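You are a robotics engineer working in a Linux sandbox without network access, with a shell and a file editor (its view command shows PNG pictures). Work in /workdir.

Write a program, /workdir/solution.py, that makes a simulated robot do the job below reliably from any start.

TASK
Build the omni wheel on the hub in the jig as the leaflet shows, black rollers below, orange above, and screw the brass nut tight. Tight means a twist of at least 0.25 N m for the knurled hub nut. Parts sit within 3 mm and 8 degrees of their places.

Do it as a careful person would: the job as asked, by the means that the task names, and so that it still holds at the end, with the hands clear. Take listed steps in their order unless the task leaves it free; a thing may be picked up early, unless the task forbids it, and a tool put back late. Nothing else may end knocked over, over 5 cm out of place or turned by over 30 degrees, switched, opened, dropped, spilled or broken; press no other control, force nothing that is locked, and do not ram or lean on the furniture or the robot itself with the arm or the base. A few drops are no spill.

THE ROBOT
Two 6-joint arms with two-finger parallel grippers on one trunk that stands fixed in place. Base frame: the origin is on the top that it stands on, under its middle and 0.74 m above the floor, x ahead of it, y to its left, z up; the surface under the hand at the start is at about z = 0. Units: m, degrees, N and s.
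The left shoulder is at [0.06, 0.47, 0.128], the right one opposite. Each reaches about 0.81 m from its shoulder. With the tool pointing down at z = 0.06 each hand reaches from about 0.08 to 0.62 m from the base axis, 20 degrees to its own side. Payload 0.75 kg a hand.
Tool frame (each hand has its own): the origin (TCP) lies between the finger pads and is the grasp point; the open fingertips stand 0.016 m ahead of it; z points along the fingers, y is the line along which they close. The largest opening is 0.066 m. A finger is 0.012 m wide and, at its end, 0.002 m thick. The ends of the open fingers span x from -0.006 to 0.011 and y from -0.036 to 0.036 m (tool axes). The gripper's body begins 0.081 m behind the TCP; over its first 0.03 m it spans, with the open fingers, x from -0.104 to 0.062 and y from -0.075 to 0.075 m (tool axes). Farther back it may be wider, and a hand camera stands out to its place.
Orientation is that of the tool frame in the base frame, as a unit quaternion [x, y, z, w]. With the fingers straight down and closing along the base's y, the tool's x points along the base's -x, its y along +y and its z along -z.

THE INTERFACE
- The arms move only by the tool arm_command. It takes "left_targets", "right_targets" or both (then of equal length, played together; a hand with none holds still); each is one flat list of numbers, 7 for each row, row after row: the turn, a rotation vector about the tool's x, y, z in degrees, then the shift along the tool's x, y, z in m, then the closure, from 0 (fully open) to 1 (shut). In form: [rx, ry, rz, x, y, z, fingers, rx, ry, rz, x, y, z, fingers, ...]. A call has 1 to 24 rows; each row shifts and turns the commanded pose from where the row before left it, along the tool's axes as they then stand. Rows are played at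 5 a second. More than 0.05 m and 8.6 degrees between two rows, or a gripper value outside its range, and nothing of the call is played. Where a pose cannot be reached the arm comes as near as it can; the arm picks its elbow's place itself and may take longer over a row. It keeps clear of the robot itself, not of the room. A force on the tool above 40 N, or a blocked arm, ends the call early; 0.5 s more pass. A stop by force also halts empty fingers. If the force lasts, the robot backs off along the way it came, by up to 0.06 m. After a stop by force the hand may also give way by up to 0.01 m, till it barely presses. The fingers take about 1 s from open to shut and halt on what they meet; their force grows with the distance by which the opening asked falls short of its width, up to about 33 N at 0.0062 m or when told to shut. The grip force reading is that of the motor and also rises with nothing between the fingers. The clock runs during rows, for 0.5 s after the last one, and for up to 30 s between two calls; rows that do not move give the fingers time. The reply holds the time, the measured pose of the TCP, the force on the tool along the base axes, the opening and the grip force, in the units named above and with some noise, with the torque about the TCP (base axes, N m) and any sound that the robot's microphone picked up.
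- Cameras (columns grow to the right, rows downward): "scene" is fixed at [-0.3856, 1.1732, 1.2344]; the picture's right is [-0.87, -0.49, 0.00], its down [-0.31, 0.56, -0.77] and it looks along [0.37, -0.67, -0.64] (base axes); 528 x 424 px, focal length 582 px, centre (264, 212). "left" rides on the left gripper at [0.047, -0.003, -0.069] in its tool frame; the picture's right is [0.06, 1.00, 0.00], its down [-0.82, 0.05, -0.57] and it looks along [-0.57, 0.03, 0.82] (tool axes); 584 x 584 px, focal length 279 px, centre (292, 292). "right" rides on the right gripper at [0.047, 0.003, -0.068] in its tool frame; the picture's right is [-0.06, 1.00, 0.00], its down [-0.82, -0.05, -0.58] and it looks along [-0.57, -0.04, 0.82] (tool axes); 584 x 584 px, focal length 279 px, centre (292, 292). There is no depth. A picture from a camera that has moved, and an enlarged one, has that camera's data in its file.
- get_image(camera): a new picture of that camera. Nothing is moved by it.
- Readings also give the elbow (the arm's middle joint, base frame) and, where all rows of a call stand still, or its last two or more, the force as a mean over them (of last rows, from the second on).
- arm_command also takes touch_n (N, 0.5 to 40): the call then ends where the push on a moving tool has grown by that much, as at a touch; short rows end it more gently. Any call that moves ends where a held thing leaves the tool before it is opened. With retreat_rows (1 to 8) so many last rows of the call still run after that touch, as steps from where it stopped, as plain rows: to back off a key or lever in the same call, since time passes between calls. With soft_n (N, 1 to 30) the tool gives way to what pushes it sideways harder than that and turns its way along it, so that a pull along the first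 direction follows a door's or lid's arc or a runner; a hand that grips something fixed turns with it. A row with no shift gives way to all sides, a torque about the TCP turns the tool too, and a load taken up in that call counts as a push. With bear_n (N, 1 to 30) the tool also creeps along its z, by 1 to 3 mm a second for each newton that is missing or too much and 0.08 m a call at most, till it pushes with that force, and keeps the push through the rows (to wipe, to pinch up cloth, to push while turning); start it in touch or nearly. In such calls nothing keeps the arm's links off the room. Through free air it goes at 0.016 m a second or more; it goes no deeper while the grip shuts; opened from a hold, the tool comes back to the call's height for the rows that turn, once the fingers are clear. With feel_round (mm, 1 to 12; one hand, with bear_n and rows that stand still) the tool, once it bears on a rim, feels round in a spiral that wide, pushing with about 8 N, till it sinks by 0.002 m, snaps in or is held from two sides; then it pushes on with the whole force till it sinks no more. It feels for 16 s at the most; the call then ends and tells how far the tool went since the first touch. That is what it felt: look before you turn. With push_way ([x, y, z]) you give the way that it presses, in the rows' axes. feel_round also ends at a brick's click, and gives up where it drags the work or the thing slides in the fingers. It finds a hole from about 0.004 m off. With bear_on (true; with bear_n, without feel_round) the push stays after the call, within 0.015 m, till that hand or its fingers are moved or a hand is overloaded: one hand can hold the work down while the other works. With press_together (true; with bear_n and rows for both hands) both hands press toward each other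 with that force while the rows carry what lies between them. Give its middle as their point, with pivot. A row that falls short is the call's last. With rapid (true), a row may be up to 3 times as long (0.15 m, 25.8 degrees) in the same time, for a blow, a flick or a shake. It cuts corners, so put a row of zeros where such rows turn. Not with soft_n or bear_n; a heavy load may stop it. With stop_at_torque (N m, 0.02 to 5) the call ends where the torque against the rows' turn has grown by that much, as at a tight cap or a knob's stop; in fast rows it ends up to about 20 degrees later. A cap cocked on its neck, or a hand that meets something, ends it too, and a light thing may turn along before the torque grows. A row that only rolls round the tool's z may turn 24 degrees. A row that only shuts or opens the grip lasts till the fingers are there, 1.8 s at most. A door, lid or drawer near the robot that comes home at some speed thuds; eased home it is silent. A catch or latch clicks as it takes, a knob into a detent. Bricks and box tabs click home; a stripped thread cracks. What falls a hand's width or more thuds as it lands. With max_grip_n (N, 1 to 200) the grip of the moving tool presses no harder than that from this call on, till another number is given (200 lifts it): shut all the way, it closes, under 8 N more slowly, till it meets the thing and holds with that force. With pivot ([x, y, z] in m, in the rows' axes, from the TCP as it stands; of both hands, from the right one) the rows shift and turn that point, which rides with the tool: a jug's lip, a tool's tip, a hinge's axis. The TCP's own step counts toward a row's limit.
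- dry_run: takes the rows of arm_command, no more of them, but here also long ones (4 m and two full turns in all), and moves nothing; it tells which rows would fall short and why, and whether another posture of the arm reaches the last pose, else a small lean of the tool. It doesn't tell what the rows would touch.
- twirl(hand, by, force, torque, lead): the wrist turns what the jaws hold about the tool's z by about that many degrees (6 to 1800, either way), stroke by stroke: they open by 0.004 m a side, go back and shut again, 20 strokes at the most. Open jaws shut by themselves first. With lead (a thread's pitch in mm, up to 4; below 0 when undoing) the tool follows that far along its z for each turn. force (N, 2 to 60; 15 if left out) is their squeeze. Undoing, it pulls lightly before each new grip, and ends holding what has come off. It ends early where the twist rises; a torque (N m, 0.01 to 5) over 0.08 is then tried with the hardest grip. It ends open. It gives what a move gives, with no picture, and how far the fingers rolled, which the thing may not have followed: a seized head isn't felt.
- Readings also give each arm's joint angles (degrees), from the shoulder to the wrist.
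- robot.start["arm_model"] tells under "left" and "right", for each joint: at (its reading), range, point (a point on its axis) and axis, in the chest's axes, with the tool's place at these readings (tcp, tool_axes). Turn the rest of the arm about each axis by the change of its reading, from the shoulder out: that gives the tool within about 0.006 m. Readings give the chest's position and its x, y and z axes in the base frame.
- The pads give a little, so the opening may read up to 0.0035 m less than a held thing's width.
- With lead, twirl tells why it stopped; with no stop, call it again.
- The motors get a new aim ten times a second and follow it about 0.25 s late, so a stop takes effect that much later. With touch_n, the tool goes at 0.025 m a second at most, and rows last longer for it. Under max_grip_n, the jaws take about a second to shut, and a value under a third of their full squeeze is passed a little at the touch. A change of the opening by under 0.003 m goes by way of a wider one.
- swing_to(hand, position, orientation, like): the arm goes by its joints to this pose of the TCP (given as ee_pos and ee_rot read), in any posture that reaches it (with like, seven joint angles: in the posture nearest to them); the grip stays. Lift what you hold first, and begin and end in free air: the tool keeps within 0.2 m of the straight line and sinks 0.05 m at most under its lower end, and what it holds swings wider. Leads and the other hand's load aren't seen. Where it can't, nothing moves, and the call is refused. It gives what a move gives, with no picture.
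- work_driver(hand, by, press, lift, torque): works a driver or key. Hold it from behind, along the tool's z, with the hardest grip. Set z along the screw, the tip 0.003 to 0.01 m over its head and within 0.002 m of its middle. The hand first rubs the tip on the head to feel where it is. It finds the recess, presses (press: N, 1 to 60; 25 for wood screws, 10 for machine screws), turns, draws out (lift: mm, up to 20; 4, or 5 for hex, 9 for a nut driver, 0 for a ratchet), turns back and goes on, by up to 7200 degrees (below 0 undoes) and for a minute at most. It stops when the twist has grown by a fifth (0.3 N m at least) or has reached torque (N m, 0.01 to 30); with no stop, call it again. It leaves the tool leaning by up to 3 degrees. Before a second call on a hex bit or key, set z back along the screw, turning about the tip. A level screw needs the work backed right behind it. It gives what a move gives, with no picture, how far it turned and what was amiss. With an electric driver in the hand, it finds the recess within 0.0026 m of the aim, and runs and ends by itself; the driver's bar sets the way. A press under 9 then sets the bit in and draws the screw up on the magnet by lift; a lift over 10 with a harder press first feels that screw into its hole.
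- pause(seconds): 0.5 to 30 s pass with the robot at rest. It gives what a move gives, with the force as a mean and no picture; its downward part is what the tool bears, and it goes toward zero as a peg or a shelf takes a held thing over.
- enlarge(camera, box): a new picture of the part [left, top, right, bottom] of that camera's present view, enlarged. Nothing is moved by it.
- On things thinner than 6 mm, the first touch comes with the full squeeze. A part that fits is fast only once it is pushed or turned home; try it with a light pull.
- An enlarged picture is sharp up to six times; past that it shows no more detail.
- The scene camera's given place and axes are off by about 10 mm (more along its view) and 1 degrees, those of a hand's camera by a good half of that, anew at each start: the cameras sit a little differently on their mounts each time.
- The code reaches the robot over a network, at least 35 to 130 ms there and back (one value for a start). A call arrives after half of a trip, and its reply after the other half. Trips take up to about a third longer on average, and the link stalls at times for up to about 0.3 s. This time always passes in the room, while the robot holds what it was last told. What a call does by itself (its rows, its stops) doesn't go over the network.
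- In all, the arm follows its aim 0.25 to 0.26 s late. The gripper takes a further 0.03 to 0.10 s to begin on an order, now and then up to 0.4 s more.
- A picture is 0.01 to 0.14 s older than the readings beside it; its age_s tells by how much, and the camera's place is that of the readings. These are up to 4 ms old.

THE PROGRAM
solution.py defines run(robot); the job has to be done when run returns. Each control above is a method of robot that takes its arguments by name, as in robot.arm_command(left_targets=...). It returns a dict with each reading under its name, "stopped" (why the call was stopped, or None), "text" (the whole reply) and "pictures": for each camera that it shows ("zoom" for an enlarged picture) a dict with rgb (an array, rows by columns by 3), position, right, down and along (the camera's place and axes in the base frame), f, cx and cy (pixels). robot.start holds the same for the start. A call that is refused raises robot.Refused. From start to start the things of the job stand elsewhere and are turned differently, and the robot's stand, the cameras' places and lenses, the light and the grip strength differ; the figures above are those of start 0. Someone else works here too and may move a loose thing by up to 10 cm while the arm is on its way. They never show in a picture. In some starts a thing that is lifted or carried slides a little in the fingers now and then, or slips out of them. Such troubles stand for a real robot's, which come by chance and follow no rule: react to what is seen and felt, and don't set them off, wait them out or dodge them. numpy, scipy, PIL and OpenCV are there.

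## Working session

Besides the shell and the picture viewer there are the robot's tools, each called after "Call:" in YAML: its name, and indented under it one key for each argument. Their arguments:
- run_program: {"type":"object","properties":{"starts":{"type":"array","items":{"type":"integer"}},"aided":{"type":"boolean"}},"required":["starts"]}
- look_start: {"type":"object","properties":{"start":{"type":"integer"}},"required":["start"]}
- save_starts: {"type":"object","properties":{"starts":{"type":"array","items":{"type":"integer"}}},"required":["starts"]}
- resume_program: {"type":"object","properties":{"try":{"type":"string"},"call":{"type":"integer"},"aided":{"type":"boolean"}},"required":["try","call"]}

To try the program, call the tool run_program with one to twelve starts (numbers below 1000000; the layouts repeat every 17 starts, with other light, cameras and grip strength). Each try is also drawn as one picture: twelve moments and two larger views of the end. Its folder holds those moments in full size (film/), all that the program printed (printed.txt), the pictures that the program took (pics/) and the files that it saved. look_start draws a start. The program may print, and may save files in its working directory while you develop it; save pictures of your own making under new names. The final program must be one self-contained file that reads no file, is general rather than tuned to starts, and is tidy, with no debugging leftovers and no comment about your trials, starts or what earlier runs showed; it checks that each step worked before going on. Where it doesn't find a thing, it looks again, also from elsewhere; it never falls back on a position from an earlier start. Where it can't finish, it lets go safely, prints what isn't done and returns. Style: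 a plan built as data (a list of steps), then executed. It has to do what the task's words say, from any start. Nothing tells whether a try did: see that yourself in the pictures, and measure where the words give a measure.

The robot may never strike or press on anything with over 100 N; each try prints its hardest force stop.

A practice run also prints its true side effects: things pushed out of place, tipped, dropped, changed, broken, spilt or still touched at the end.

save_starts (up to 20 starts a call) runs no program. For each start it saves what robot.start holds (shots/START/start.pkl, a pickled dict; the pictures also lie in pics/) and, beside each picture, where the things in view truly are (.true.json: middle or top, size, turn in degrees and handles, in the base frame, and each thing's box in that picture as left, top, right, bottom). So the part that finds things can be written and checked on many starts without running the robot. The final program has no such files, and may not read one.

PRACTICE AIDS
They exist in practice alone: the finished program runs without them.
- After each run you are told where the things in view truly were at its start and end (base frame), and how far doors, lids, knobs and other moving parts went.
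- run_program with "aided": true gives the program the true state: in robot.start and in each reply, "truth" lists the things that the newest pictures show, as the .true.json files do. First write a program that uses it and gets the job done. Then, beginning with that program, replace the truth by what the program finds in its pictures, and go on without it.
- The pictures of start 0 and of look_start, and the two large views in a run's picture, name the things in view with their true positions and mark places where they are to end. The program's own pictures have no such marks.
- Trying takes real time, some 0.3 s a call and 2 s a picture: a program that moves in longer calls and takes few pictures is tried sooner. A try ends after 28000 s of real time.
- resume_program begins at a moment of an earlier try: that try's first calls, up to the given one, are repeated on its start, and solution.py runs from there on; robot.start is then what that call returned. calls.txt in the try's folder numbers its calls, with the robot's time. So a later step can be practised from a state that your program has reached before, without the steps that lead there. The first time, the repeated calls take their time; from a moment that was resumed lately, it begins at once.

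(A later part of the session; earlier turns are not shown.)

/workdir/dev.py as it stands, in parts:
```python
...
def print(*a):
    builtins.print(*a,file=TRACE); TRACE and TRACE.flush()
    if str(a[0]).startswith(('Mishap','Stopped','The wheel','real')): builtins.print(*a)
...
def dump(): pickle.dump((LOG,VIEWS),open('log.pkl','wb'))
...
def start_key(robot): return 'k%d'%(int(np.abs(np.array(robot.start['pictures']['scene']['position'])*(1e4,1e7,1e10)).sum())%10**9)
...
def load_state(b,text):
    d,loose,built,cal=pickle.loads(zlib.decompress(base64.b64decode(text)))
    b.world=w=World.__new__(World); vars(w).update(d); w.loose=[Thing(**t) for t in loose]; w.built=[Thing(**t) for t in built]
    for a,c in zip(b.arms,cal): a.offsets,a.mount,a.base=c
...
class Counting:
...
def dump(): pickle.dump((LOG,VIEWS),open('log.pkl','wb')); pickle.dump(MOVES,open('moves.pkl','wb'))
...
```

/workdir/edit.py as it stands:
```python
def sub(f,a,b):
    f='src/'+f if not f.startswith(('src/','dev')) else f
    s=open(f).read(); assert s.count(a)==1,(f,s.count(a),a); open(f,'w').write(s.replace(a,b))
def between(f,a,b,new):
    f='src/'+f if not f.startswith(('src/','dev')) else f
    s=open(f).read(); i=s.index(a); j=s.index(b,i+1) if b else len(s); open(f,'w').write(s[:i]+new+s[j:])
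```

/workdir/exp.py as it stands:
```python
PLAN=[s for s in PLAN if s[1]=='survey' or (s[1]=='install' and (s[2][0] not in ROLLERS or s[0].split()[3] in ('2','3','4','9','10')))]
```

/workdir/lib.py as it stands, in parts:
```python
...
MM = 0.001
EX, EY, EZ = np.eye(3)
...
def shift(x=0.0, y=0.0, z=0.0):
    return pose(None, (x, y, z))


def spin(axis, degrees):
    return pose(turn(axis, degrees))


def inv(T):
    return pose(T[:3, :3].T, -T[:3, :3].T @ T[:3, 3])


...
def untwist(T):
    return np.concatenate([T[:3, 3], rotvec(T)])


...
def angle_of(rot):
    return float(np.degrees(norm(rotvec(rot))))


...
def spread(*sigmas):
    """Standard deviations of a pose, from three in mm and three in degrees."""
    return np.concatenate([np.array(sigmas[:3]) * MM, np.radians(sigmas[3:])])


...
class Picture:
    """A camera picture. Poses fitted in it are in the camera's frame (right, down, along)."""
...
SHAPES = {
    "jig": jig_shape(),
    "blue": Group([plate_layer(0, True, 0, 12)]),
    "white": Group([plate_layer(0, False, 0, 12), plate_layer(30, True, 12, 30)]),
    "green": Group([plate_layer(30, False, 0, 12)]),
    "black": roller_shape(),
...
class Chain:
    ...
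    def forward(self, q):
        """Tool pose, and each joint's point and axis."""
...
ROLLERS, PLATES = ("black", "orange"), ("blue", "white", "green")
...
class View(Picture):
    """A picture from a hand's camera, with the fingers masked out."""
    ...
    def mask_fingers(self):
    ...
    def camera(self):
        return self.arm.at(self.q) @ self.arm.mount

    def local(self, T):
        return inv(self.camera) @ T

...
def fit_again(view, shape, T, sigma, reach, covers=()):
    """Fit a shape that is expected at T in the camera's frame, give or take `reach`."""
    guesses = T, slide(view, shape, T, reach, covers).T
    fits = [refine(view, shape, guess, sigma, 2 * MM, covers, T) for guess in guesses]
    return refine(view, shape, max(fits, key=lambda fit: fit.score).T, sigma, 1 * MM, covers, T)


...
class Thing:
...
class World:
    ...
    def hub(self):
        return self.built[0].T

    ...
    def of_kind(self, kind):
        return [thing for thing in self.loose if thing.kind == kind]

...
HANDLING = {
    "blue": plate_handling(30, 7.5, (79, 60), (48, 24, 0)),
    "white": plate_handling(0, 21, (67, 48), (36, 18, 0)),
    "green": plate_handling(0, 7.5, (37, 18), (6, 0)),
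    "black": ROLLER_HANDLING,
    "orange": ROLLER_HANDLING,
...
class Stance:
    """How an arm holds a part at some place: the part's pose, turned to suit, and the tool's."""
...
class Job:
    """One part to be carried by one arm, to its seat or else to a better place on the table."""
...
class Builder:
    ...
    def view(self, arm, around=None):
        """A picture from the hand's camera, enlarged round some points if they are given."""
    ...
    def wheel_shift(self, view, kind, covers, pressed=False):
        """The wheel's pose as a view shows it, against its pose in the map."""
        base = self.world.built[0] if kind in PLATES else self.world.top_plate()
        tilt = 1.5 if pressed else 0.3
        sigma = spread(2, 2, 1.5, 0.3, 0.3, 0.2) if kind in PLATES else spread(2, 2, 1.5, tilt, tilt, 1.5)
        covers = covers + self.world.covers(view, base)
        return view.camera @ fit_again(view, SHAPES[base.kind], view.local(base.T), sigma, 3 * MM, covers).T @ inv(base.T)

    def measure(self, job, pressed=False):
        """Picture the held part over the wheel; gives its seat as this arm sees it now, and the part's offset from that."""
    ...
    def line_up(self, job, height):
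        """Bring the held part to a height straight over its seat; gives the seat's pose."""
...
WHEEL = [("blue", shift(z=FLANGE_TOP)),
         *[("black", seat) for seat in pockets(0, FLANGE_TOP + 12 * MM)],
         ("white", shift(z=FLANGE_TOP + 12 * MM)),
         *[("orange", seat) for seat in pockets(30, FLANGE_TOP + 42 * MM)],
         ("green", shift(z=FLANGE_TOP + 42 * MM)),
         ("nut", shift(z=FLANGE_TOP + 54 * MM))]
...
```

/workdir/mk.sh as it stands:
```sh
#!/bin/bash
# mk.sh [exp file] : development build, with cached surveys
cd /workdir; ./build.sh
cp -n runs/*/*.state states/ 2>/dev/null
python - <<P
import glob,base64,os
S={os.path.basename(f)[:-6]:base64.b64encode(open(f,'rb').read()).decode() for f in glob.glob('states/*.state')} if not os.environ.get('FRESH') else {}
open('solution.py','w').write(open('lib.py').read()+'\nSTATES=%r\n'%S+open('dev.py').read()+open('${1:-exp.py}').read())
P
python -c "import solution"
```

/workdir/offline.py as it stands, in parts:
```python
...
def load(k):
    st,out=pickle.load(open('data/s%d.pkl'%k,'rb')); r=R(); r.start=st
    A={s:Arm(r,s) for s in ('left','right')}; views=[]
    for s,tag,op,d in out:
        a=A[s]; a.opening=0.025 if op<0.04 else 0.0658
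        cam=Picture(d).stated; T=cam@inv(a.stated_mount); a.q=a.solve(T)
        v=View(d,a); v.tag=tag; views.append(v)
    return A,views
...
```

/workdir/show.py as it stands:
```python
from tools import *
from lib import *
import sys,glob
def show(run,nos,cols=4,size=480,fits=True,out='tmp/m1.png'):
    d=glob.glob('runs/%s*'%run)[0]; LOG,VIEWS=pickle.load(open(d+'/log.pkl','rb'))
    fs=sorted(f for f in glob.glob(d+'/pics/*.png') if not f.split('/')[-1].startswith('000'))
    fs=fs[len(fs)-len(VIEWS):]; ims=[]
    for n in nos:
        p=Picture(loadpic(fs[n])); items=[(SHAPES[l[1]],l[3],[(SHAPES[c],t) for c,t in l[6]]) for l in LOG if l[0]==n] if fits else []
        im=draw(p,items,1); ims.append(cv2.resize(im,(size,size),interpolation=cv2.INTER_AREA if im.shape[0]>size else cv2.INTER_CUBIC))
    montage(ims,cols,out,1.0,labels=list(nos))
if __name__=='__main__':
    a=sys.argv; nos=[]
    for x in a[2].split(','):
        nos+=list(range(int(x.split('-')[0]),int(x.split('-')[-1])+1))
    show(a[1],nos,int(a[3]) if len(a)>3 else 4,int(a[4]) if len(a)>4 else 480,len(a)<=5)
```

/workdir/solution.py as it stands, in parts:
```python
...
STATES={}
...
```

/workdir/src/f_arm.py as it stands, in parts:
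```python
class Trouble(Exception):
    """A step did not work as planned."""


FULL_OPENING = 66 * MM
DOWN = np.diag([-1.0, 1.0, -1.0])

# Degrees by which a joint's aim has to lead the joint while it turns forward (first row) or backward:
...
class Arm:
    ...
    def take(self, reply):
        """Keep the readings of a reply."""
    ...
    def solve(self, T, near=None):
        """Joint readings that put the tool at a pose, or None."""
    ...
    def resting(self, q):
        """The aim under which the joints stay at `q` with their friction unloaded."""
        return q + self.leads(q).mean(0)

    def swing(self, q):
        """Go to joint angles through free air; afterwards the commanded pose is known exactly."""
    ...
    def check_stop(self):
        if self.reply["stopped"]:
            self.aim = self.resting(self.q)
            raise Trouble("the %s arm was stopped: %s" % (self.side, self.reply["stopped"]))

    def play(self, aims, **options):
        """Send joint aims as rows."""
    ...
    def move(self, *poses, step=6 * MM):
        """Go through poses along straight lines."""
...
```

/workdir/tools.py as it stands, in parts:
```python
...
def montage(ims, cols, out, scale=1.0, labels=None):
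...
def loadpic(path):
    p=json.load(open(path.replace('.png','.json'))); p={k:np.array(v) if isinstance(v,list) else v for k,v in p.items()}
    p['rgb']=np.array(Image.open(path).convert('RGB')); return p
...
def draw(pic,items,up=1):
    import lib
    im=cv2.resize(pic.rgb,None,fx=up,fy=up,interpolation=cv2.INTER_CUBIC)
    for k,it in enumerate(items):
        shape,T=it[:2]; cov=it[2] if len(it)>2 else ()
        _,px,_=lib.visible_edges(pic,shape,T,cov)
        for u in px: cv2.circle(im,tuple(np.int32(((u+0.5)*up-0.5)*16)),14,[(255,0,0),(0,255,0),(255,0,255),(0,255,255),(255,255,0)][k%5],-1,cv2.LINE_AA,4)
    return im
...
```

```bash
cd /workdir && cut -c1-700 runs/019_start0/trace.txt | head -90
```

```text
survey 164s [332.4  41.7   0. ] [1, 1, 1, 6, 6, 1] [-0.  -0.   0.1] [0.  0.  0.1]
SEAT blue left cost 4 from [218.6  34.7   0.1] lean 8/8 v24 call 54 t164
    m v25 (0.5 1.1 95.0) 0.6deg s0.77/0.68 Fz-7
    m v26 (-0.5 0.6 75.1) 0.5deg s0.78/0.73 Fz-3
    m v27 (-0.5 0.6 75.2) 0.5deg s0.78/0.73 Fz-3
    m v28 (-0.1 -0.2 57.7) 0.3deg s0.79/0.72 Fz-3
    P v29 (0.1 -0.2 48.4) 0.6deg s0.75/0.80 Fz-1
    P v30 (0.1 -0.2 22.9) 0.5deg s0.72/0.82 Fz1
    P v31 (0.1 -0.3 0.5) 0.4deg s0.66/0.88 Fz3
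   inspect v32 blue [-0.   0.3 -0.  -0.1 -0.1  0.2] 0.82 True
SEAT black left cost 2 from [397.7 219.9  12.2] lean 1/0 v33 call 78 t236
    m v34 (-1.3 3.4 32.3) 1.3deg s0.76/0.77 Fz-2
    P v35 (-0.3 -1.6 4.3) 2.4deg s0.74/0.73 Fz4
   inspect v36 black [-0.3  0.2  0.4  0.  -0.1 -0.2] 0.75 True
SEAT black left cost 3 from [278.3 254.2  12.7] lean 1/0 v37 call 93 t267
    m v38 (-1.6 -3.6 33.3) 0.6deg s0.82/0.74 Fz0
    P v39 (0.5 1.3 2.9) 1.6deg s0.75/0.67 Fz6
   inspect v40 black [-0.5  0.1  0.6 -0.   0.6  0. ] 0.81 True
SEAT black left cost 2 from [457.7 240.   11.6] lean 3/0 v41 call 107 t326
    m v42 (-2.4 -1.5 32.7) 0.4deg s0.82/0.74 Fz4
    P v43 (0.9 0.1 -0.8) 1.7deg s0.71/0.72 Fz1
   inspect v44 black [ 0.7  0.5 -0.1 -0.  -0.2 -0.2] 0.79 True
SEAT white right cost 4 from [ 145.4 -148.1    1.2] lean 8/8 v45 call 124 t371
    m v46 (-2.8 -2.3 74.3) 3.6deg s0.81/0.83 Fz-9
    m v47 (-0.8 1.4 62.4) 0.4deg s0.80/0.74 Fz-2
    m v48 (-0.4 -0.0 61.3) 0.7deg s0.80/0.76 Fz0
    m v49 (-0.2 0.8 62.4) 0.2deg s0.80/0.73 Fz-4
    m v50 (-0.6 -0.4 63.3) 0.3deg s0.79/0.82 Fz-3
    m v51 (-0.6 -0.3 45.5) 0.6deg s0.81/0.73 Fz-1
    P v52 (-0.1 -0.5 32.5) 0.3deg s0.81/0.75 Fz-3
    P v53 (-0.2 -0.3 15.7) 0.3deg s0.79/0.76 Fz0
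    P v54 (0.2 0.2 0.8) 0.3deg s0.74/0.85 Fz4
   inspect v55 white [-0.3 -0.2  0.8 -0.   0.1 -0.1] 0.85 True
SEAT orange right cost 12 from [ 376.1 -126.6   12.6] lean 17/16 v56 call 154 t446
    m v57 (-1.6 2.5 27.8) 0.9deg s0.82/0.80 Fz4
    P v58 (-0.6 -0.2 1.5) 0.3deg s0.66/0.84 Fz-3
   inspect v59 orange [-0.6 -0.1  1.3  0.1  0.6 -0.1] 0.89 True
SEAT orange right cost 3 from [ 444.3 -352.4   14. ] lean 2/0 v60 call 170 t496
    m v61 (0.8 -1.4 31.4) 0.7deg s0.80/0.79 Fz3
    P v62 (-0.2 0.3 0.3) 1.3deg s0.72/0.81 Fz2
   inspect v63 orange [-0.6  0.2  1.1  0.1  0.8 -0.5] 0.87 True
SEAT green right cost 6 from [ 507.8 -207.4    4.5] lean 8/8 v64 call 185 t550
    m v65 (-1.6 0.6 51.1) 0.2deg s0.76/0.69 Fz0
    m v66 (0.7 0.0 35.6) 0.3deg s0.78/0.78 Fz0
    m v67 (0.7 0.1 35.5) 0.3deg s0.78/0.78 Fz0
    m v68 (-0.2 -1.6 16.2) 0.3deg s0.81/0.73 Fz-4
    m v69 (-0.7 -1.4 16.0) 0.6deg s0.81/0.75 Fz-2
    m v70 (0.3 0.2 18.8) 0.1deg s0.81/0.66 Fz-3
    P v71 (0.1 0.4 7.1) 3.2deg s0.79/0.86 Fz2
    P v72 (-0.1 0.5 1.3) 0.3deg s0.81/0.86 Fz2
   inspect v73 green [-0.3 -0.4  0.3  0.2  0.1  0.3] 0.83 True
SEAT nut left cost 6 from [296.4 186.2  -0.1] lean 1/0 v74 call 212 t617
    m v75 (-3.5 1.6 35.9) 1.3deg s0.76/0.90 Fz-4
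    m v76 (-0.3 0.5 20.3) 0.1deg s0.67/0.89 Fz-5
    m v77 (0.3 -0.7 12.3) 2.7deg s0.72/0.90 Fz-3
nut on [ 0.3 -0.7 12.3  2.7]
time_s: 429.0
left_ee_pos: [0.3292, 0.0395, 0.1209]
left_ee_rot: [0.973, -0.231, 0.007, 0.003]
left_contact_force: [5.0, -9.2, 4.3]
left_torque: [0.15, 0.27, 0.05]
left_opening: 0.0416
left_gripper_force: 12.2
left_joint angles: [58.1, 31.1, 0.0, 65.3, -0.3, 82.6, -148.6]
left_elbow: [0.167, 0.2989, 0.3534]
right_ee_pos: [0.2771, -0.4893, 0.2402]
right_ee_rot: [0.045, 0.999, 0.0, -0.001]
right_contact_force: [0.9, 1.2, -0.4]
right_torque: [-0.01, -0.03, 0.03]
right_opening: 0.0207
right_gripper_force: 0.0
right_joint angles: [-5.1, -26.6, 0.0, 113.3, 0.0, 93.4, 0.1]
right_elbow: [-0.0202, -0.4631, 0.4241]
chest position: [-0.0001, 0.0001, 0.1282]
chest axes: [[1.0, 0.0, 0.0], [0.0, 1.0, 0.0], [0.0, 0.0, 1.0]]
fingers rolled: 233.0
strokes: 5
stopped: the arm has no room for the strokes the arm has no room for the strokes 
 [-0.3  0.6 14.6]
   inspect v79 nut [-0.5 -0.2  7.8 -0.7  1.6  1.4] 0.74 False
SEAT nut left cost -39 from [332.   41.9  96.8] lean 2/0 v80 call 231 t720
    m v81 (4.2 -0.2 29.1) 2.5deg s0.62/0.16 Fz-2
    m v82 (3.7 3.3 27.9) 3.1deg s0.62/0.21 Fz8
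    m v83 (5.4 -0.5 28.7) 1.0deg s0.62/0.15 Fz0
    m v84 (5.0 2.7 29.8) 1.7deg s0.62/0.17 Fz-4
    m v85 (2.5 -1.6 27.1) 0.9deg s0.62/0.14 Fz18
nut on [ 2.5 -1.6 27.1  0.9]
time_s: 482.6
left_ee_pos: [0.3341, 0.0411, 0.1323]
left_ee_rot: [0.904, -0.426, -0.04, -0.011]
```

View /workdir/runs/019_start0/film.png

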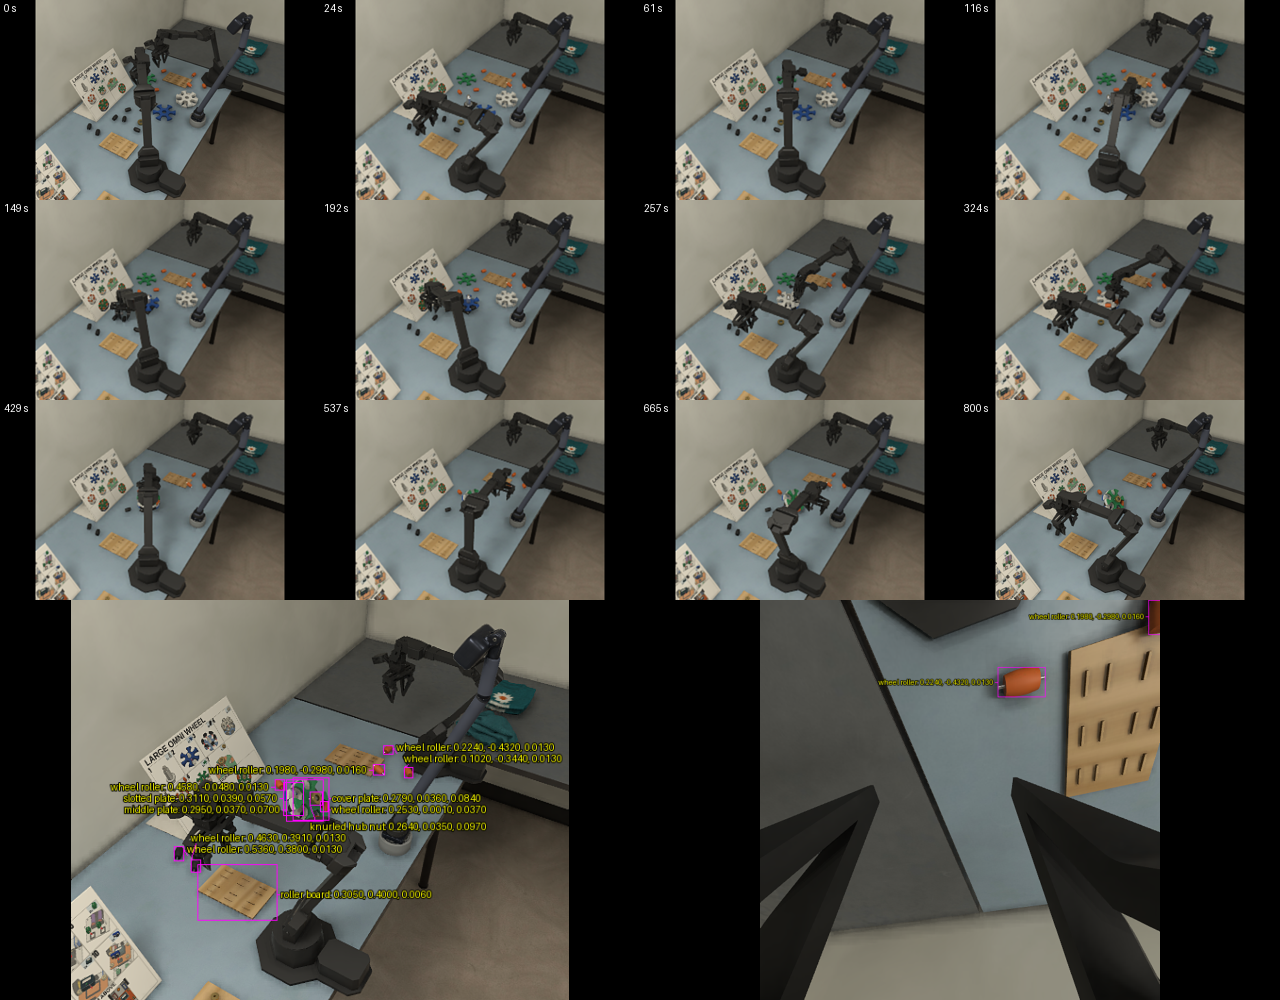

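```bash
cd /workdir && for k in 1 2 3; do echo == $k; grep -v "^right_\|^chest\|elbow\|^left_ee\|^left_op" runs/019_start$k/trace.txt | cut -c1-160 | awk '/SEAT nut/{n++} n<2' | grep -v "^    m\|^    P v.*XX" | head -75; done
```

```text
== 1
survey 142s [273.4  37.5   0. ] [1, 1, 1, 6, 6, 1] [ 0.  -1.2 -0.3] [-0.   1.2  0.2]
SEAT blue left cost 5 from [229.4 199.8  -0.2] lean 8/8 v24 call 54 t142
    P v33 (-0.1 0.6 46.4) 0.4deg s0.74/0.77 Fz-4
    P v34 (-0.0 0.3 23.1) 0.2deg s0.69/0.75 Fz-5
    P v35 (-0.4 0.3 0.8) 0.2deg s0.68/0.79 Fz-1
   inspect v36 blue [-0.2 -0.5  0.6 -0.4  0.1 -0. ] 0.83 True
SEAT black left cost 2 from [259.7 425.5  19.2] lean 1/0 v37 call 87 t209
    P v39 (-0.5 0.0 0.3) 1.1deg s0.68/0.82 Fz-0
   inspect v40 black [ -0.4  -0.1   0.4   0.1 -10.3   0.6] 0.65 False
SEAT black left cost -33 from [273.7 100.5  44.3] lean 10/0 v41 call 101 t250
    P v43 (-0.7 -1.0 3.8) 2.3deg s0.68/0.77 Fz1
   inspect v44 black [-0.2 -0.3  0.1  0.  -0.6 -0.2] 0.78 True
SEAT black left cost 2 from [208.2 519.7  12.6] lean 4/0 v45 call 115 t277
    P v47 (-0.1 0.9 2.0) 4.6deg s0.70/0.77 Fz0
   inspect v48 black [-0.7 -0.4  0.7  0.  -3.8  0.3] 0.73 True
SEAT black left cost 1 from [387.4  77.5  10.9] lean 1/0 v49 call 128 t334
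    P v51 (-0.5 -0.0 -0.7) 1.7deg s0.67/0.74 Fz2
   inspect v52 black [-0.6  0.5  0.2 -0.   0.4 -0.3] 0.78 True
SEAT white right cost 3 from [ 158.1 -134.3   -0.6] lean 8/8 v53 call 145 t374
    P v62 (-0.0 -0.2 29.3) 0.5deg s0.82/0.80 Fz-5
    P v63 (-0.5 -0.3 14.2) 0.4deg s0.80/0.82 Fz-7
    P v64 (0.1 0.0 0.7) 0.6deg s0.72/0.87 Fz5
   inspect v65 white [-0.   0.2  0.4 -0.1 -0.   0.6] 0.86 True
SEAT orange right cost 8 from [ 403.4 -387.2   11.6] lean 8/8 v66 call 180 t462
    P v68 (-0.9 0.0 0.9) 0.9deg s0.74/0.88 Fz-4
   inspect v69 orange [-0.4  0.1  0.5 -0.  -1.   0.2] 0.85 True
SEAT orange right cost 1 from [ 433.6 -265.5   14.2] lean 1/0 v70 call 196 t519
    P v72 (-0.0 0.1 1.0) 0.7deg s0.74/0.87 Fz-3
   inspect v73 orange [-0.5  0.   1.5  0.1  1.3 -0.6] 0.84 True
SEAT green right cost 12 from [ 364.4 -112.8   -1. ] lean 3/3 v74 call 212 t566
    P v80 (-0.3 -0.2 3.4) 0.4deg s0.71/0.89 Fz-6
    P v81 (0.0 0.2 0.6) 0.2deg s0.77/0.90 Fz1
   inspect v82 green [-0.3  0.3  0.1 -0.2  0.   0.4] 0.77 True
SEAT nut left cost 7 from [426.3 375.8  -1.2] lean 0/0 v83 call 237 t625
nut on [ 0.1 -0.4 10.   0.5]
time_s: 461.9
left_contact_force: [2.1, -2.5, 3.2]
left_mean force: [0.23, -0.32, 2.84]
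left_torque: [0.34, 0.11, 0.02]
left_gripper_force: 0.0
left_joint angles: [63.9, 27.4, 0.0, 74.4, -2.7, 78.0, -146.7]
fingers rolled: 321.0
strokes: 6 None 
 [ 1.3 -0.7 -0.3]
time_s: 529.3
left_contact_force: [-1.7, 6.0, -0.6]
left_mean force: [-2.06, 6.08, -0.33]
left_torque: [-0.27, -0.24, -0.03]
left_gripper_force: 0.1
left_joint angles: [64.2, 28.6, 0.0, 72.7, -2.9, 78.9, -169.3]
fingers rolled: 226.0
strokes: 4 None 
 [ 1.2 -5.  -1.8]
time_s: 596.6
left_contact_force: [-5.5, 11.8, -0.3]
left_mean force: [-5.86, 12.04, -0.9]
left_torque: [0.25, 0.17, 0.04]
left_gripper_force: 0.2
left_joint angles: [64.3, 29.5, 0.0, 70.3, -3.6, 81.3, -147.6]
fingers rolled: 161.0
strokes: 3 None 
 [ 4.2 -5.5  2.5]
time_s: 627.6
left_contact_force: [4.2, -8.6, 5.5]
left_mean force: [3.87, -9.1, 5.26]
left_torque: [0.26, 0.23, 0.0]
left_gripper_force: 9.0
left_joint angles: [63.7, 31.6, 0.0, 65.6, -3.4, 81.9, -172.2]
fingers rolled: 52.0
strokes: 1
stopped: the grip shut on nothing the grip shut on nothing 
 [ 16.2 -19.4   8.4]
   inspect v92 nut [-0.9 -0.4  4.3 -0.4  2.2  0.1] 0.73 False
== 2
survey 158s [329.1 -60.1   0. ] [1, 1, 1, 6, 6, 1] [ 0.  -0.4 -0. ] [-0.   0.4 -0.1]
SEAT blue left cost 12 from [221.2 142.1  -1.3] lean 8/8 v24 call 54 t159
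    P v30 (0.3 0.1 44.8) 0.3deg s0.75/0.74 Fz-4
    P v31 (0.2 -0.2 23.5) 0.2deg s0.69/0.79 Fz0
    P v32 (0.1 -0.2 0.2) 0.2deg s0.67/0.90 Fz2
   inspect v33 blue [-0.1 -0.2 -0.1 -0.1 -0.2 -0.2] 0.79 True
SEAT black left cost 2 from [186.1 -11.7  12. ] lean 2/0 v34 call 79 t219
    P v36 (-0.4 -0.6 3.2) 2.5deg s0.68/0.70 Fz3
   inspect v37 black [ -0.4  -0.2   0.8   0.1 -10.5  -0.3] 0.70 False
SEAT black right cost -35 from [328.2   2.8  44.7] lean 10/0 v38 call 95 t263
    P v40 (0.3 0.4 3.5) 10.1deg s0.78/0.77 Fz4
   inspect v41 black [ 0.4 -0.3  0.1  0.  -0.5  0.4] 0.75 True
SEAT black left cost 3 from [496.3 119.7  14.4] lean 2/0 v42 call 111 t297
    P v44 (0.1 0.3 -0.4) 2.6deg s0.70/0.74 Fz-1
   inspect v45 black [ 0.2  0.5  0.3 -0.1  0.   0.1] 0.79 True
SEAT black left cost 7 from [466.1  29.2  10.6] lean 15/16 v46 call 128 t361
    P v48 (0.3 -0.2 0.5) 1.0deg s0.64/0.80 Fz-0
   inspect v49 black [-0.6 -0.2  1.  -0.1  0.2 -0.3] 0.77 True
SEAT white right cost 2 from [ 170.7 -142.3   -0.4] lean 8/8 v50 call 144 t401
    P v58 (0.0 0.4 38.7) 0.4deg s0.79/0.68 Fz1
    P v60 (0.1 0.2 35.7) 0.2deg s0.82/0.76 Fz-5
    P v61 (0.2 0.1 15.7) 0.2deg s0.78/0.75 Fz-2
    P v62 (0.1 0.3 1.0) 0.4deg s0.73/0.76 Fz-2
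   inspect v63 white [-0.1  0.3  0.6  0.  -0.   0.5] 0.85 True
SEAT orange right cost 1 from [ 174.  -288.9   11.2] lean 1/0 v64 call 180 t491
    P v66 (-0.5 0.1 -0.2) 5.3deg s0.64/0.87 Fz-2
   inspect v67 orange [-0.2 -0.4  0.7  0.1  0.2  0.5] 0.81 True
SEAT orange right cost 2 from [ 504.1 -486.7   12. ] lean 1/0 v68 call 195 t542
    P v70 (0.1 -0.4 1.5) 3.2deg s0.57/0.82 Fz5
   inspect v71 orange [-0.2  0.3  0.5  0.  -0.3  0.1] 0.80 True
SEAT green right cost 3 from [ 397.4 -246.2    0.3] lean 8/8 v72 call 211 t587
    P v79 (-0.2 0.2 6.4) 0.8deg s0.79/0.80 Fz-2
    P v80 (-0.1 0.4 0.5) 0.3deg s0.77/0.79 Fz7
   inspect v81 green [-0.3  0.4  0.5 -0.1  0.5 -0. ] 0.84 True
RELAY nut left cost 2 from [431.9 173.8  -0.6] lean 0/0 v82 call 237 t649
SEAT nut right cost 0 from [132.  24.   0.] lean 0/0 v84 call 249 t677
Mishap: the nut part cannot be taken as planned
== 3
survey 149s [327.9  90.4   0. ] [1, 1, 1, 6, 6, 1] [ 0.1  0.1 -0.5] [-0.1 -0.1 -0.1]
SEAT blue left cost 3 from [175.2 274.   -0.2] lean 8/8 v24 call 54 t150
    P v30 (0.1 -0.1 47.2) 0.1deg s0.75/0.89 Fz2
    P v31 (0.2 -0.3 22.5) 0.2deg s0.73/0.88 Fz1
    P v32 (0.2 -0.3 0.6) 0.2deg s0.65/0.89 Fz5
   inspect v33 blue [0.3 0.2 0.3 0.4 0.1 0.1] 0.84 True
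SEAT black left cost 2 from [406.2 582.6  12.8] lean 0/0 v34 call 79 t204
    P v36 (-0.2 -2.2 4.9) 1.7deg s0.77/0.77 Fz6
   inspect v37 black [ 0.2  0.4  0.5 -0.  -0.1  0.5] 0.78 True
SEAT black left cost 3 from [346.  309.5  12.4] lean 0/0 v38 call 96 t251
    P v40 (-0.9 1.3 4.2) 2.5deg s0.73/0.74 Fz3
   inspect v41 black [-0.7 -0.3  0.9 -0.   0.6  0.9] 0.87 True
SEAT black left cost 7 from [457.8 317.1  13.5] lean 16/16 v42 call 110 t281
    P v44 (-0.4 0.1 0.9) 0.9deg s0.68/0.87 Fz-1
   inspect v45 black [-0.5  0.1  1.2 -0.   0.5 -0.6] 0.82 True
SEAT white left cost 1 from [135.8  25.5  -0.2] lean 8/8 v46 call 126 t341
    P v54 (0.1 0.0 32.3) 0.2deg s0.83/0.81 Fz-4
    P v55 (0.1 -0.2 20.0) 0.2deg s0.84/0.88 Fz-0
    P v56 (0.1 -0.3 0.7) 0.1deg s0.74/0.88 Fz2
   inspect v57 white [ 0.2 -0.1  0.6  0.  -0.3 -0.2] 0.87 True
SEAT orange left cost 10 from [305.  -46.1  11.8] lean 1/0 v58 call 156 t408
    P v60 (-0.8 -2.0 4.9) 1.0deg s0.78/0.81 Fz8
   inspect v61 orange [-1.3  0.3  1.6 -0.   1.   0.1] 0.85 True
SEAT orange right cost 9 from [424.1 -11.2  14. ] lean 17/16 v62 call 172 t448
    P v64 (0.5 -0.4 1.2) 0.4deg s0.76/0.86 Fz2
   inspect v65 orange [-0.5 -0.2  1.5  0.1  0.7 -0. ] 0.86 True
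SEAT green right cost 15 from [ 583.8 -125.8   -0.9] lean 8/8 v66 call 188 t496
Mishap: the right arm may not swing there: it found no way there; nothing moved
SEAT green right cost 22 from [ 583.1 -125.7    0. ] lean 8/8 v69 call 206 t540
Mishap: the right arm may not swing there: it found no way there; nothing moved
SEAT green right cost 34 from [ 584.  -124.5    0. ] lean 8/8 v72 call 221 t578
Mishap: the right arm may not swing there: it found no way there; nothing moved
RELAY green right cost 47 from [ 584.1 -122.2    0. ] lean 8/8 v75 call 236 t617
RELAY green left cost 43 from [150.   6.   0.] lean 8/8 v78 call 250 t658
Mishap: there is no clear way for the left arm
RELAY green left cost 55 from [150.6   6.4   0. ] lean 8/8 v80 call 263 t694
Mishap: there is no clear way for the left arm
RELAY green left cost 67 from [150.1   5.2   0. ] lean 8/8 v84 call 278 t735
Mishap: the left arm was stopped: stopped in row 7 (left hand): the held thing left the tool; the commanded pose is now the measured one
SEAT green left cost 9 from [148.2   2.9  -1.2] lean 8/8 v86 call 287 t756
    P v94 (-0.1 0.1 6.5) 1.2deg s0.78/0.90 Fz-0
    P v95 (0.2 -0.2 0.4) 0.3deg s0.77/0.87 Fz2
   inspect v96 green [ 0.2 -0.1  0.3 -0.1 -0.3 -0.1] 0.82 True
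SEAT nut left cost 1 from [466.4 517.2   3. ] lean 1/0 v97 call 314 t828
nut on [ 0.2 -0.6 12.5  0.4]
time_s: 603.4
left_contact_force: [1.2, -0.4, 4.6]
left_mean force: [1.31, -1.85, 4.31]
left_torque: [0.18, 0.1, -0.01]
left_gripper_force: 0.0
left_joint angles: [55.9, 24.4, 0.0, 79.0, -3.0, 75.6, -149.6]
fingers rolled: 163.0
strokes: 5 None 
 [ 5.1 -2.   1.4]
time_s: 642.8
left_contact_force: [-0.7, 1.3, -3.4]
left_torque: [-0.14, -0.24, -0.05]
left_gripper_force: 0.1
left_joint angles: [56.0, 24.5, 0.0, 77.7, -2.9, 77.5, -96.6]
stopped: the force on the tool changed by as much as was asked; the commanded pose is now the measured one
fingers rolled: 105.0
strokes: 2 the force on the tool changed by as much as was asked; the commanded pose is now the measured one 
 [ 3.6 -0.6  7.1]
   inspect v103 nut [ 0.  -0.2  8.6  0.2 -0.6  0.2] 0.70 False
```

```bash
cd /workdir && export OMP_NUM_THREADS=1 OPENBLAS_NUM_THREADS=1 && cat > t30.py <<'E'
from show import *
class A: pass
class Run:
    def __init__(s,name):
        s.d=glob.glob('runs/%s*'%name)[0]; s.LOG,s.VIEWS=pickle.load(open(s.d+'/log.pkl','rb'))
        s.fs=sorted(f for f in glob.glob(s.d+'/pics/*.png') if not f.split('/')[-1].startswith('000'))
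    def pic(s,n):
        p=Picture(loadpic(s.fs[n])); p.arm=A(); p.arm.mount=s.VIEWS[n][2]; p.opening=s.VIEWS[n][1]; p.camera=s.VIEWS[n][3]; return View.mask_fingers(p)
    def fits(s,n): return [(l[1],l[2],l[3],l[4],[(SHAPES[c],t) for c,t in l[6]]) for l in s.LOG if l[0]==n]
    def im(s,n,up=1): return draw(s.pic(n),[(SHAPES[f[0]],f[2],f[4]) for f in s.fits(n)],up)
if __name__=='__main__':
    ims=[]
    for name,n in (('019_start1',40),('019_start2',37),('019_start1',48),('019_start0',76),('019_start0',77),('019_start0',79)):
        r=Run(name); print(len(r.fs),len(r.VIEWS)); ims.append(cv2.resize(r.im(n),(584,584)))
    montage(ims,3,'tmp/m1.png')
E
python t30.py
```

```text
229 229
107 107
229 229
216 216
216 216
216 216
```

View /workdir/tmp/m1.png

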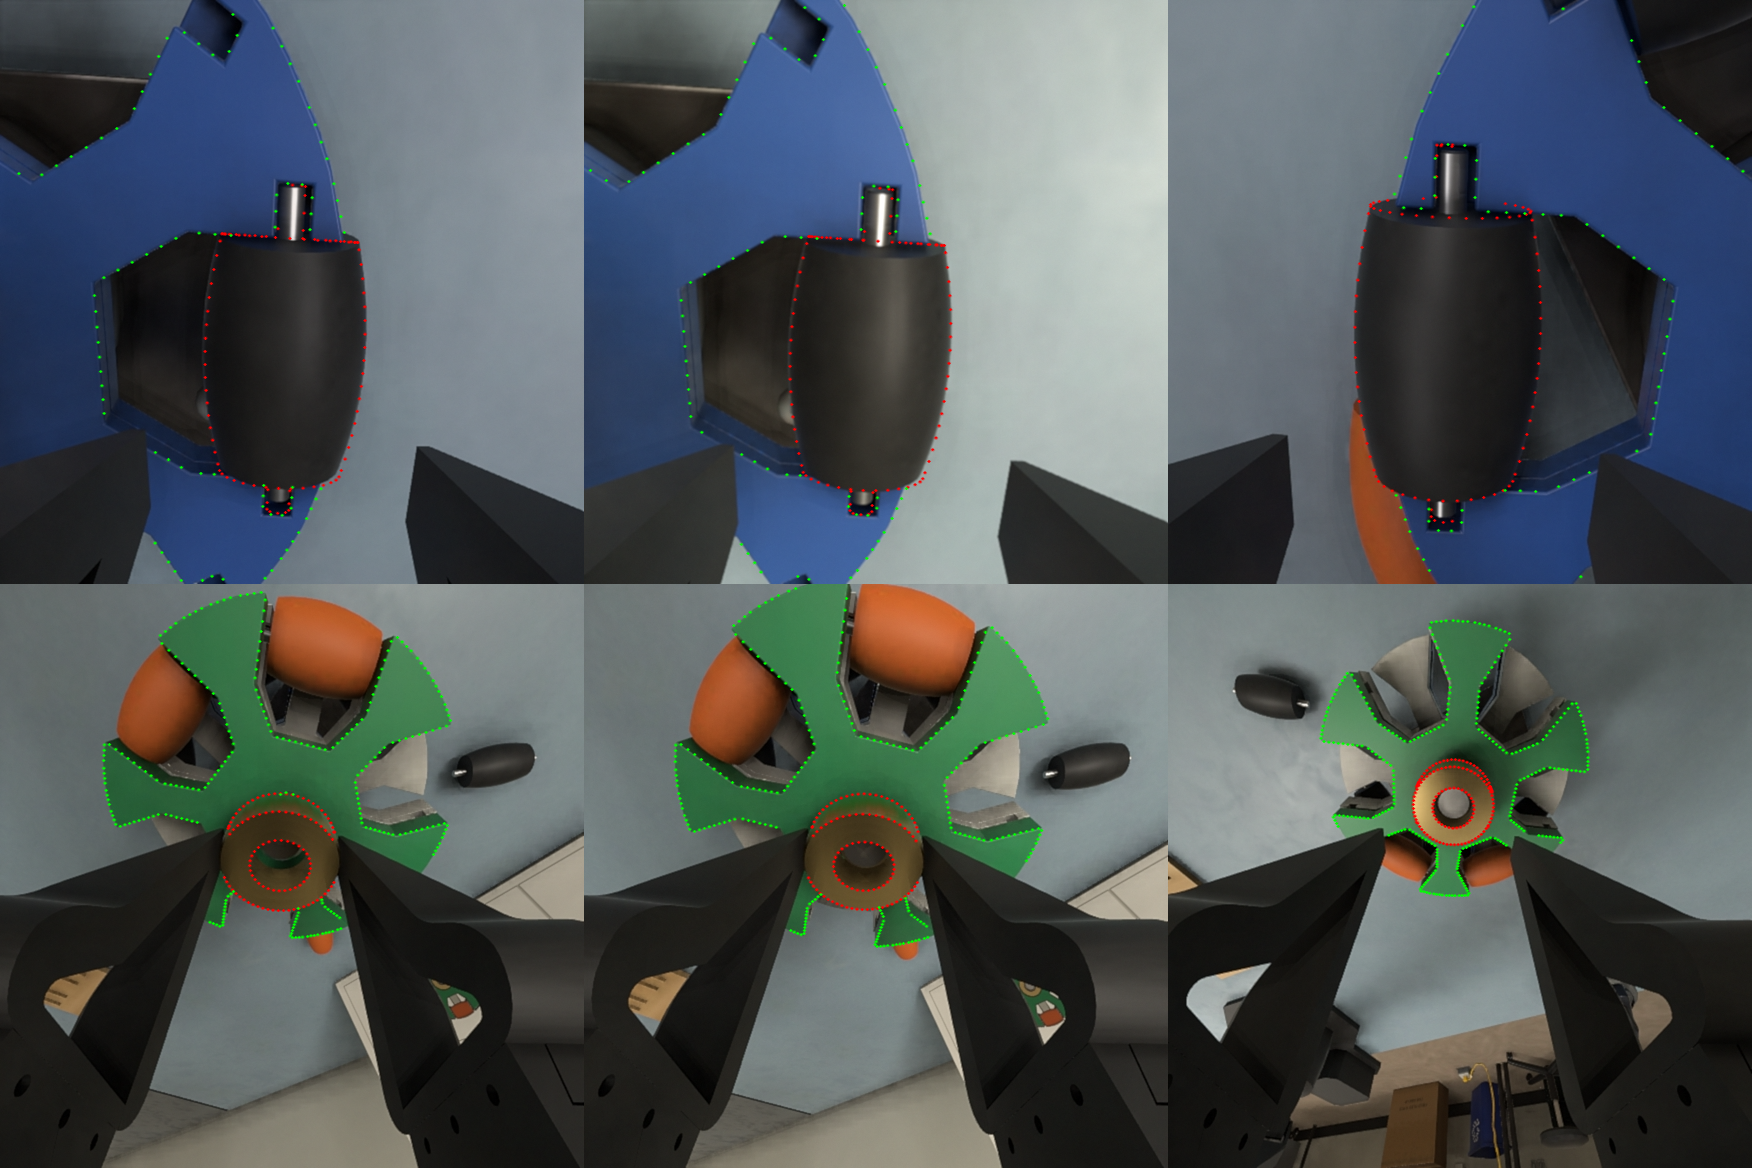

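```bash
cd /workdir && grep -n "" runs/019_start0/calls.txt | sed -n 208,228p; ls runs/019*/*.state; grep -n "SEAT nut" runs/019_start[0-3]/trace.txt | head -0; sed -n 232,250p runs/019_start1/calls.txt
```

```text
208:208 362.3 s arm_command
209:209 362.5 s get_image
210:210 364.5 s arm_command
211:211 367.0 s arm_command
212:212 367.1 s get_image
213:213 371.9 s swing_to
214:214 374.0 s swing_to
215:215 375.4 s arm_command
216:216 375.6 s get_image
217:217 380.0 s arm_command
218:218 381.9 s arm_command
219:219 384.0 s arm_command
220:220 385.8 s swing_to
221:221 387.4 s swing_to
222:222 387.6 s get_image
223:223 389.9 s arm_command
224:224 390.1 s get_image
225:225 392.1 s arm_command
226:226 392.2 s get_image
227:227 429.0 s twirl
228:228 429.2 s get_image
runs/019_start0/k355735856.state
runs/019_start1/k702583599.state
runs/019_start2/k917236377.state
runs/019_start3/k569064512.state
232 357.2 s get_image
233 359.0 s arm_command
234 359.1 s get_image
235 361.1 s arm_command
236 363.3 s arm_command
237 363.4 s get_image
238 367.0 s swing_to
239 368.6 s swing_to
240 370.0 s arm_command
241 370.1 s get_image
242 373.3 s swing_to
243 375.6 s swing_to
244 376.8 s swing_to
245 376.8 s get_image
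246 380.4 s arm_command
247 382.0 s arm_command
248 384.0 s arm_command
249 385.6 s swing_to
250 387.3 s swing_to
```

```bash
cd /workdir && python - <<'E'
from edit import *
sub('f_arm.py','''        if self.reply["stopped"]:
            self.aim = self.resting(self.q)
            raise Trouble("the %s arm was stopped: %s" % (self.side, self.reply["stopped"]))
''','''        if self.reply["stopped"]:
            self.aim = self.q.copy()
            raise Stopped("the %s arm was stopped: %s" % (self.side, self.reply["stopped"]))
''')
sub('f_arm.py','''    """A step did not work as planned."""
''','''    """A step did not work as planned."""


class Stopped(Trouble):
    """The robot ended a move early."""
''')
E
cat > resume.py <<'E'
import pickle,base64,zlib,sys,numpy as np
def header(k):
    st=pickle.load(open('shots/%d/start.pkl'%k,'rb'))
    for p in st['pictures'].values(): p['rgb']=np.zeros_like(p['rgb'])
    st={a:b for a,b in st.items() if a!='truth'}
    return 'START=pickle.loads(zlib.decompress(base64.b64decode(%r)))\n'%base64.b64encode(zlib.compress(pickle.dumps(st))).decode()
if __name__=='__main__': print(header(int(sys.argv[1])))
E
python resume.py 0 > exp.py; cat >> exp.py <<'E'
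def resumed(robot,nbuilt):
    r=Counting(robot); r.start=START; b=Builder(r); load_state(b,STATES[start_key(r)])
    reply=robot.pause(seconds=0.5)
    for a in b.arms: a.take(reply); a.aim=a.resting(a.q)
    b.world.built+=[Thing(k,b.world.hub@s) for k,s in WHEEL[:nbuilt] if k in PLATES]
    return b
def rd(arm): r=arm.reply; return 'F %s Tz %.2f q6 %.0f lag %.1f'%(np.array(r[arm.side+'_contact_force']),r[arm.side+'_torque'][2],np.degrees(arm.q[5]),np.degrees(arm.aim[5]-arm.q[5]))
def run(robot):
  try:
    b=resumed(robot,15); w=b.world; arm=b.arms[0]; arm.closure=1.0
    nut=w.of_kind('nut')[0]; w.loose=[t for t in w.loose if t.kind in ROLLERS]
    grip=HANDLING['nut'].grips[0][1]; seat=w.hub@WHEEL[-1][1]
    way=np.sign(arm.chain.forward(arm.q)[2][5]@arm.tool[:3,2]); print('way',way,np.degrees(arm.q))
    tool=seat@grip; tool=tool@spin(EZ,-150-way*np.degrees(arm.solve(tool)[5])); seat=tool@inv(grip)
    job=Job(0,nut,arm,grip,None,Stance(0,seat,tool,54*MM))
    arm.swing(arm.solve(shift(z=37*MM)@tool))
    s=b.line_up(job,22*MM)
    for h in (14,11,8,5):
        arm.move(shift(z=h*MM)@s@job.grip); b.measure(job); print(h,rd(arm))
    for n in range(7):
        stop=False
        for part in range(3):
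            goal=arm.solve(shift(z=-0.7*MM)@arm.tool,arm.q)-arm.q; goal[5]=way*np.radians(100)
            try: arm.play([arm.aim+goal],stop_at_torque=0.2)
            except Stopped as e: print(e); stop=True
            print(n,part,rd(arm),(arm.tool[:3,3]-s[:3,3])/MM); b.measure(job)
            if stop: break
        if stop:
            for k in range(12):
                arm.play([arm.aim+way*np.radians([0,0,0,0,0,1.5])]); print('   t',rd(arm))
                if abs(arm.reply['left_torque'][2])>0.6: break
        arm.grip(54*MM); print('open',rd(arm)); arm.move(arm.tool@shift(z=-25*MM))
        arm.swing(arm.solve(shift(z=30*MM)@tool))
        v=b.view(arm).mask_fingers()
        guess=shift(z=max(0,9-2.2*n)*MM)@seat
        f=fit_again(v,SHAPES['nut'],v.local(guess),spread(2,2,5,2,2,0.1),5*MM)
        s=b.wheel_shift(v,'nut',[(SHAPES['nut'],f.T)])@seat; T=v.camera@f.T
        print('nut',(T[:3,3]-s[:3,3])/MM,'%.2f'%f.score,angle_of(inv(s)@T))
        if stop: break
        at=shift(z=T[2,3]-s[2,3])@s@grip
        arm.move(shift(z=12*MM)@at,at); arm.grip(0); job.grip=inv(T)@arm.tool; print('shut',rd(arm),untwist(job.grip)[:3]/MM)
    arm.swing(arm.solve(shift(z=0.1)@tool))
  finally: dump()
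E
./mk.sh
```

```text
(no output)
```

Call:
resume_program:
  try: "019_start0"
  call: 221

```text
start 0: the program ran to its end; ended at 554 s after 97 calls; force stops 0; side effects: none; picture: runs/020_start0/film.png
truly, at the start (base frame, m): slotted plate middle [0.216, 0.035, 0.006], turned 178.0 degrees; middle plate middle [0.145, -0.148, 0.015], turned -167.0 degrees; cover plate middle [0.503, -0.209, 0.006], turned 76.0 degrees; wheel roller middle [0.395, 0.22, 0.013], turned -65.0 degrees; wheel roller middle [0.278, 0.254, 0.013], turned -179.0 degrees; wheel roller middle [0.536, 0.38, 0.013], turned 121.0 degrees; wheel roller middle [0.451, 0.239, 0.013], turned -84.0 degrees; wheel roller middle [0.463, 0.391, 0.013], turned -61.0 degrees; wheel roller middle [0.424, 0.139, 0.013], turned -125.0 degrees; wheel roller middle [0.224, -0.432, 0.013], turned 86.0 degrees; wheel roller middle [0.458, -0.048, 0.013], turned -33.0 degrees; wheel roller middle [0.373, -0.13, 0.013], turned -138.0 degrees; wheel roller middle [0.198, -0.298, 0.016], turned 170.0 degrees; wheel roller middle [0.442, -0.356, 0.013], turned 62.0 degrees; wheel roller middle [0.102, -0.344, 0.013], turned -47.0 degrees; knurled hub nut middle [0.294, 0.186, 0.007], turned -85.0 degrees
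truly, at the end (base frame, m): slotted plate middle [0.33, 0.04, 0.041], turned 148.0 degrees; middle plate middle [0.33, 0.04, 0.062], turned -31.0 degrees; cover plate middle [0.565, -0.217, 0.006], turned 76.0 degrees; wheel roller middle [0.332, 0.103, 0.044], turned -2.0 degrees; wheel roller middle [0.277, 0.073, 0.044], turned 58.0 degrees; wheel roller middle [0.536, 0.38, 0.013], turned 121.0 degrees; wheel roller middle [0.275, 0.01, 0.044], turned -62.0 degrees; wheel roller middle [0.463, 0.391, 0.013], turned -61.0 degrees; wheel roller middle [0.424, 0.139, 0.013], turned -125.0 degrees; wheel roller middle [0.224, -0.432, 0.013], turned 86.0 degrees; wheel roller middle [0.458, -0.048, 0.013], turned -33.0 degrees; wheel roller middle [0.301, 0.095, 0.074], turned -152.0 degrees; wheel roller middle [0.198, -0.298, 0.016], turned 170.0 degrees; wheel roller middle [0.268, 0.041, 0.074], turned 88.0 degrees; wheel roller middle [0.102, -0.344, 0.013], turned -47.0 degrees; knurled hub nut middle [0.33, 0.04, 0.096], turned 44.0 degrees
```

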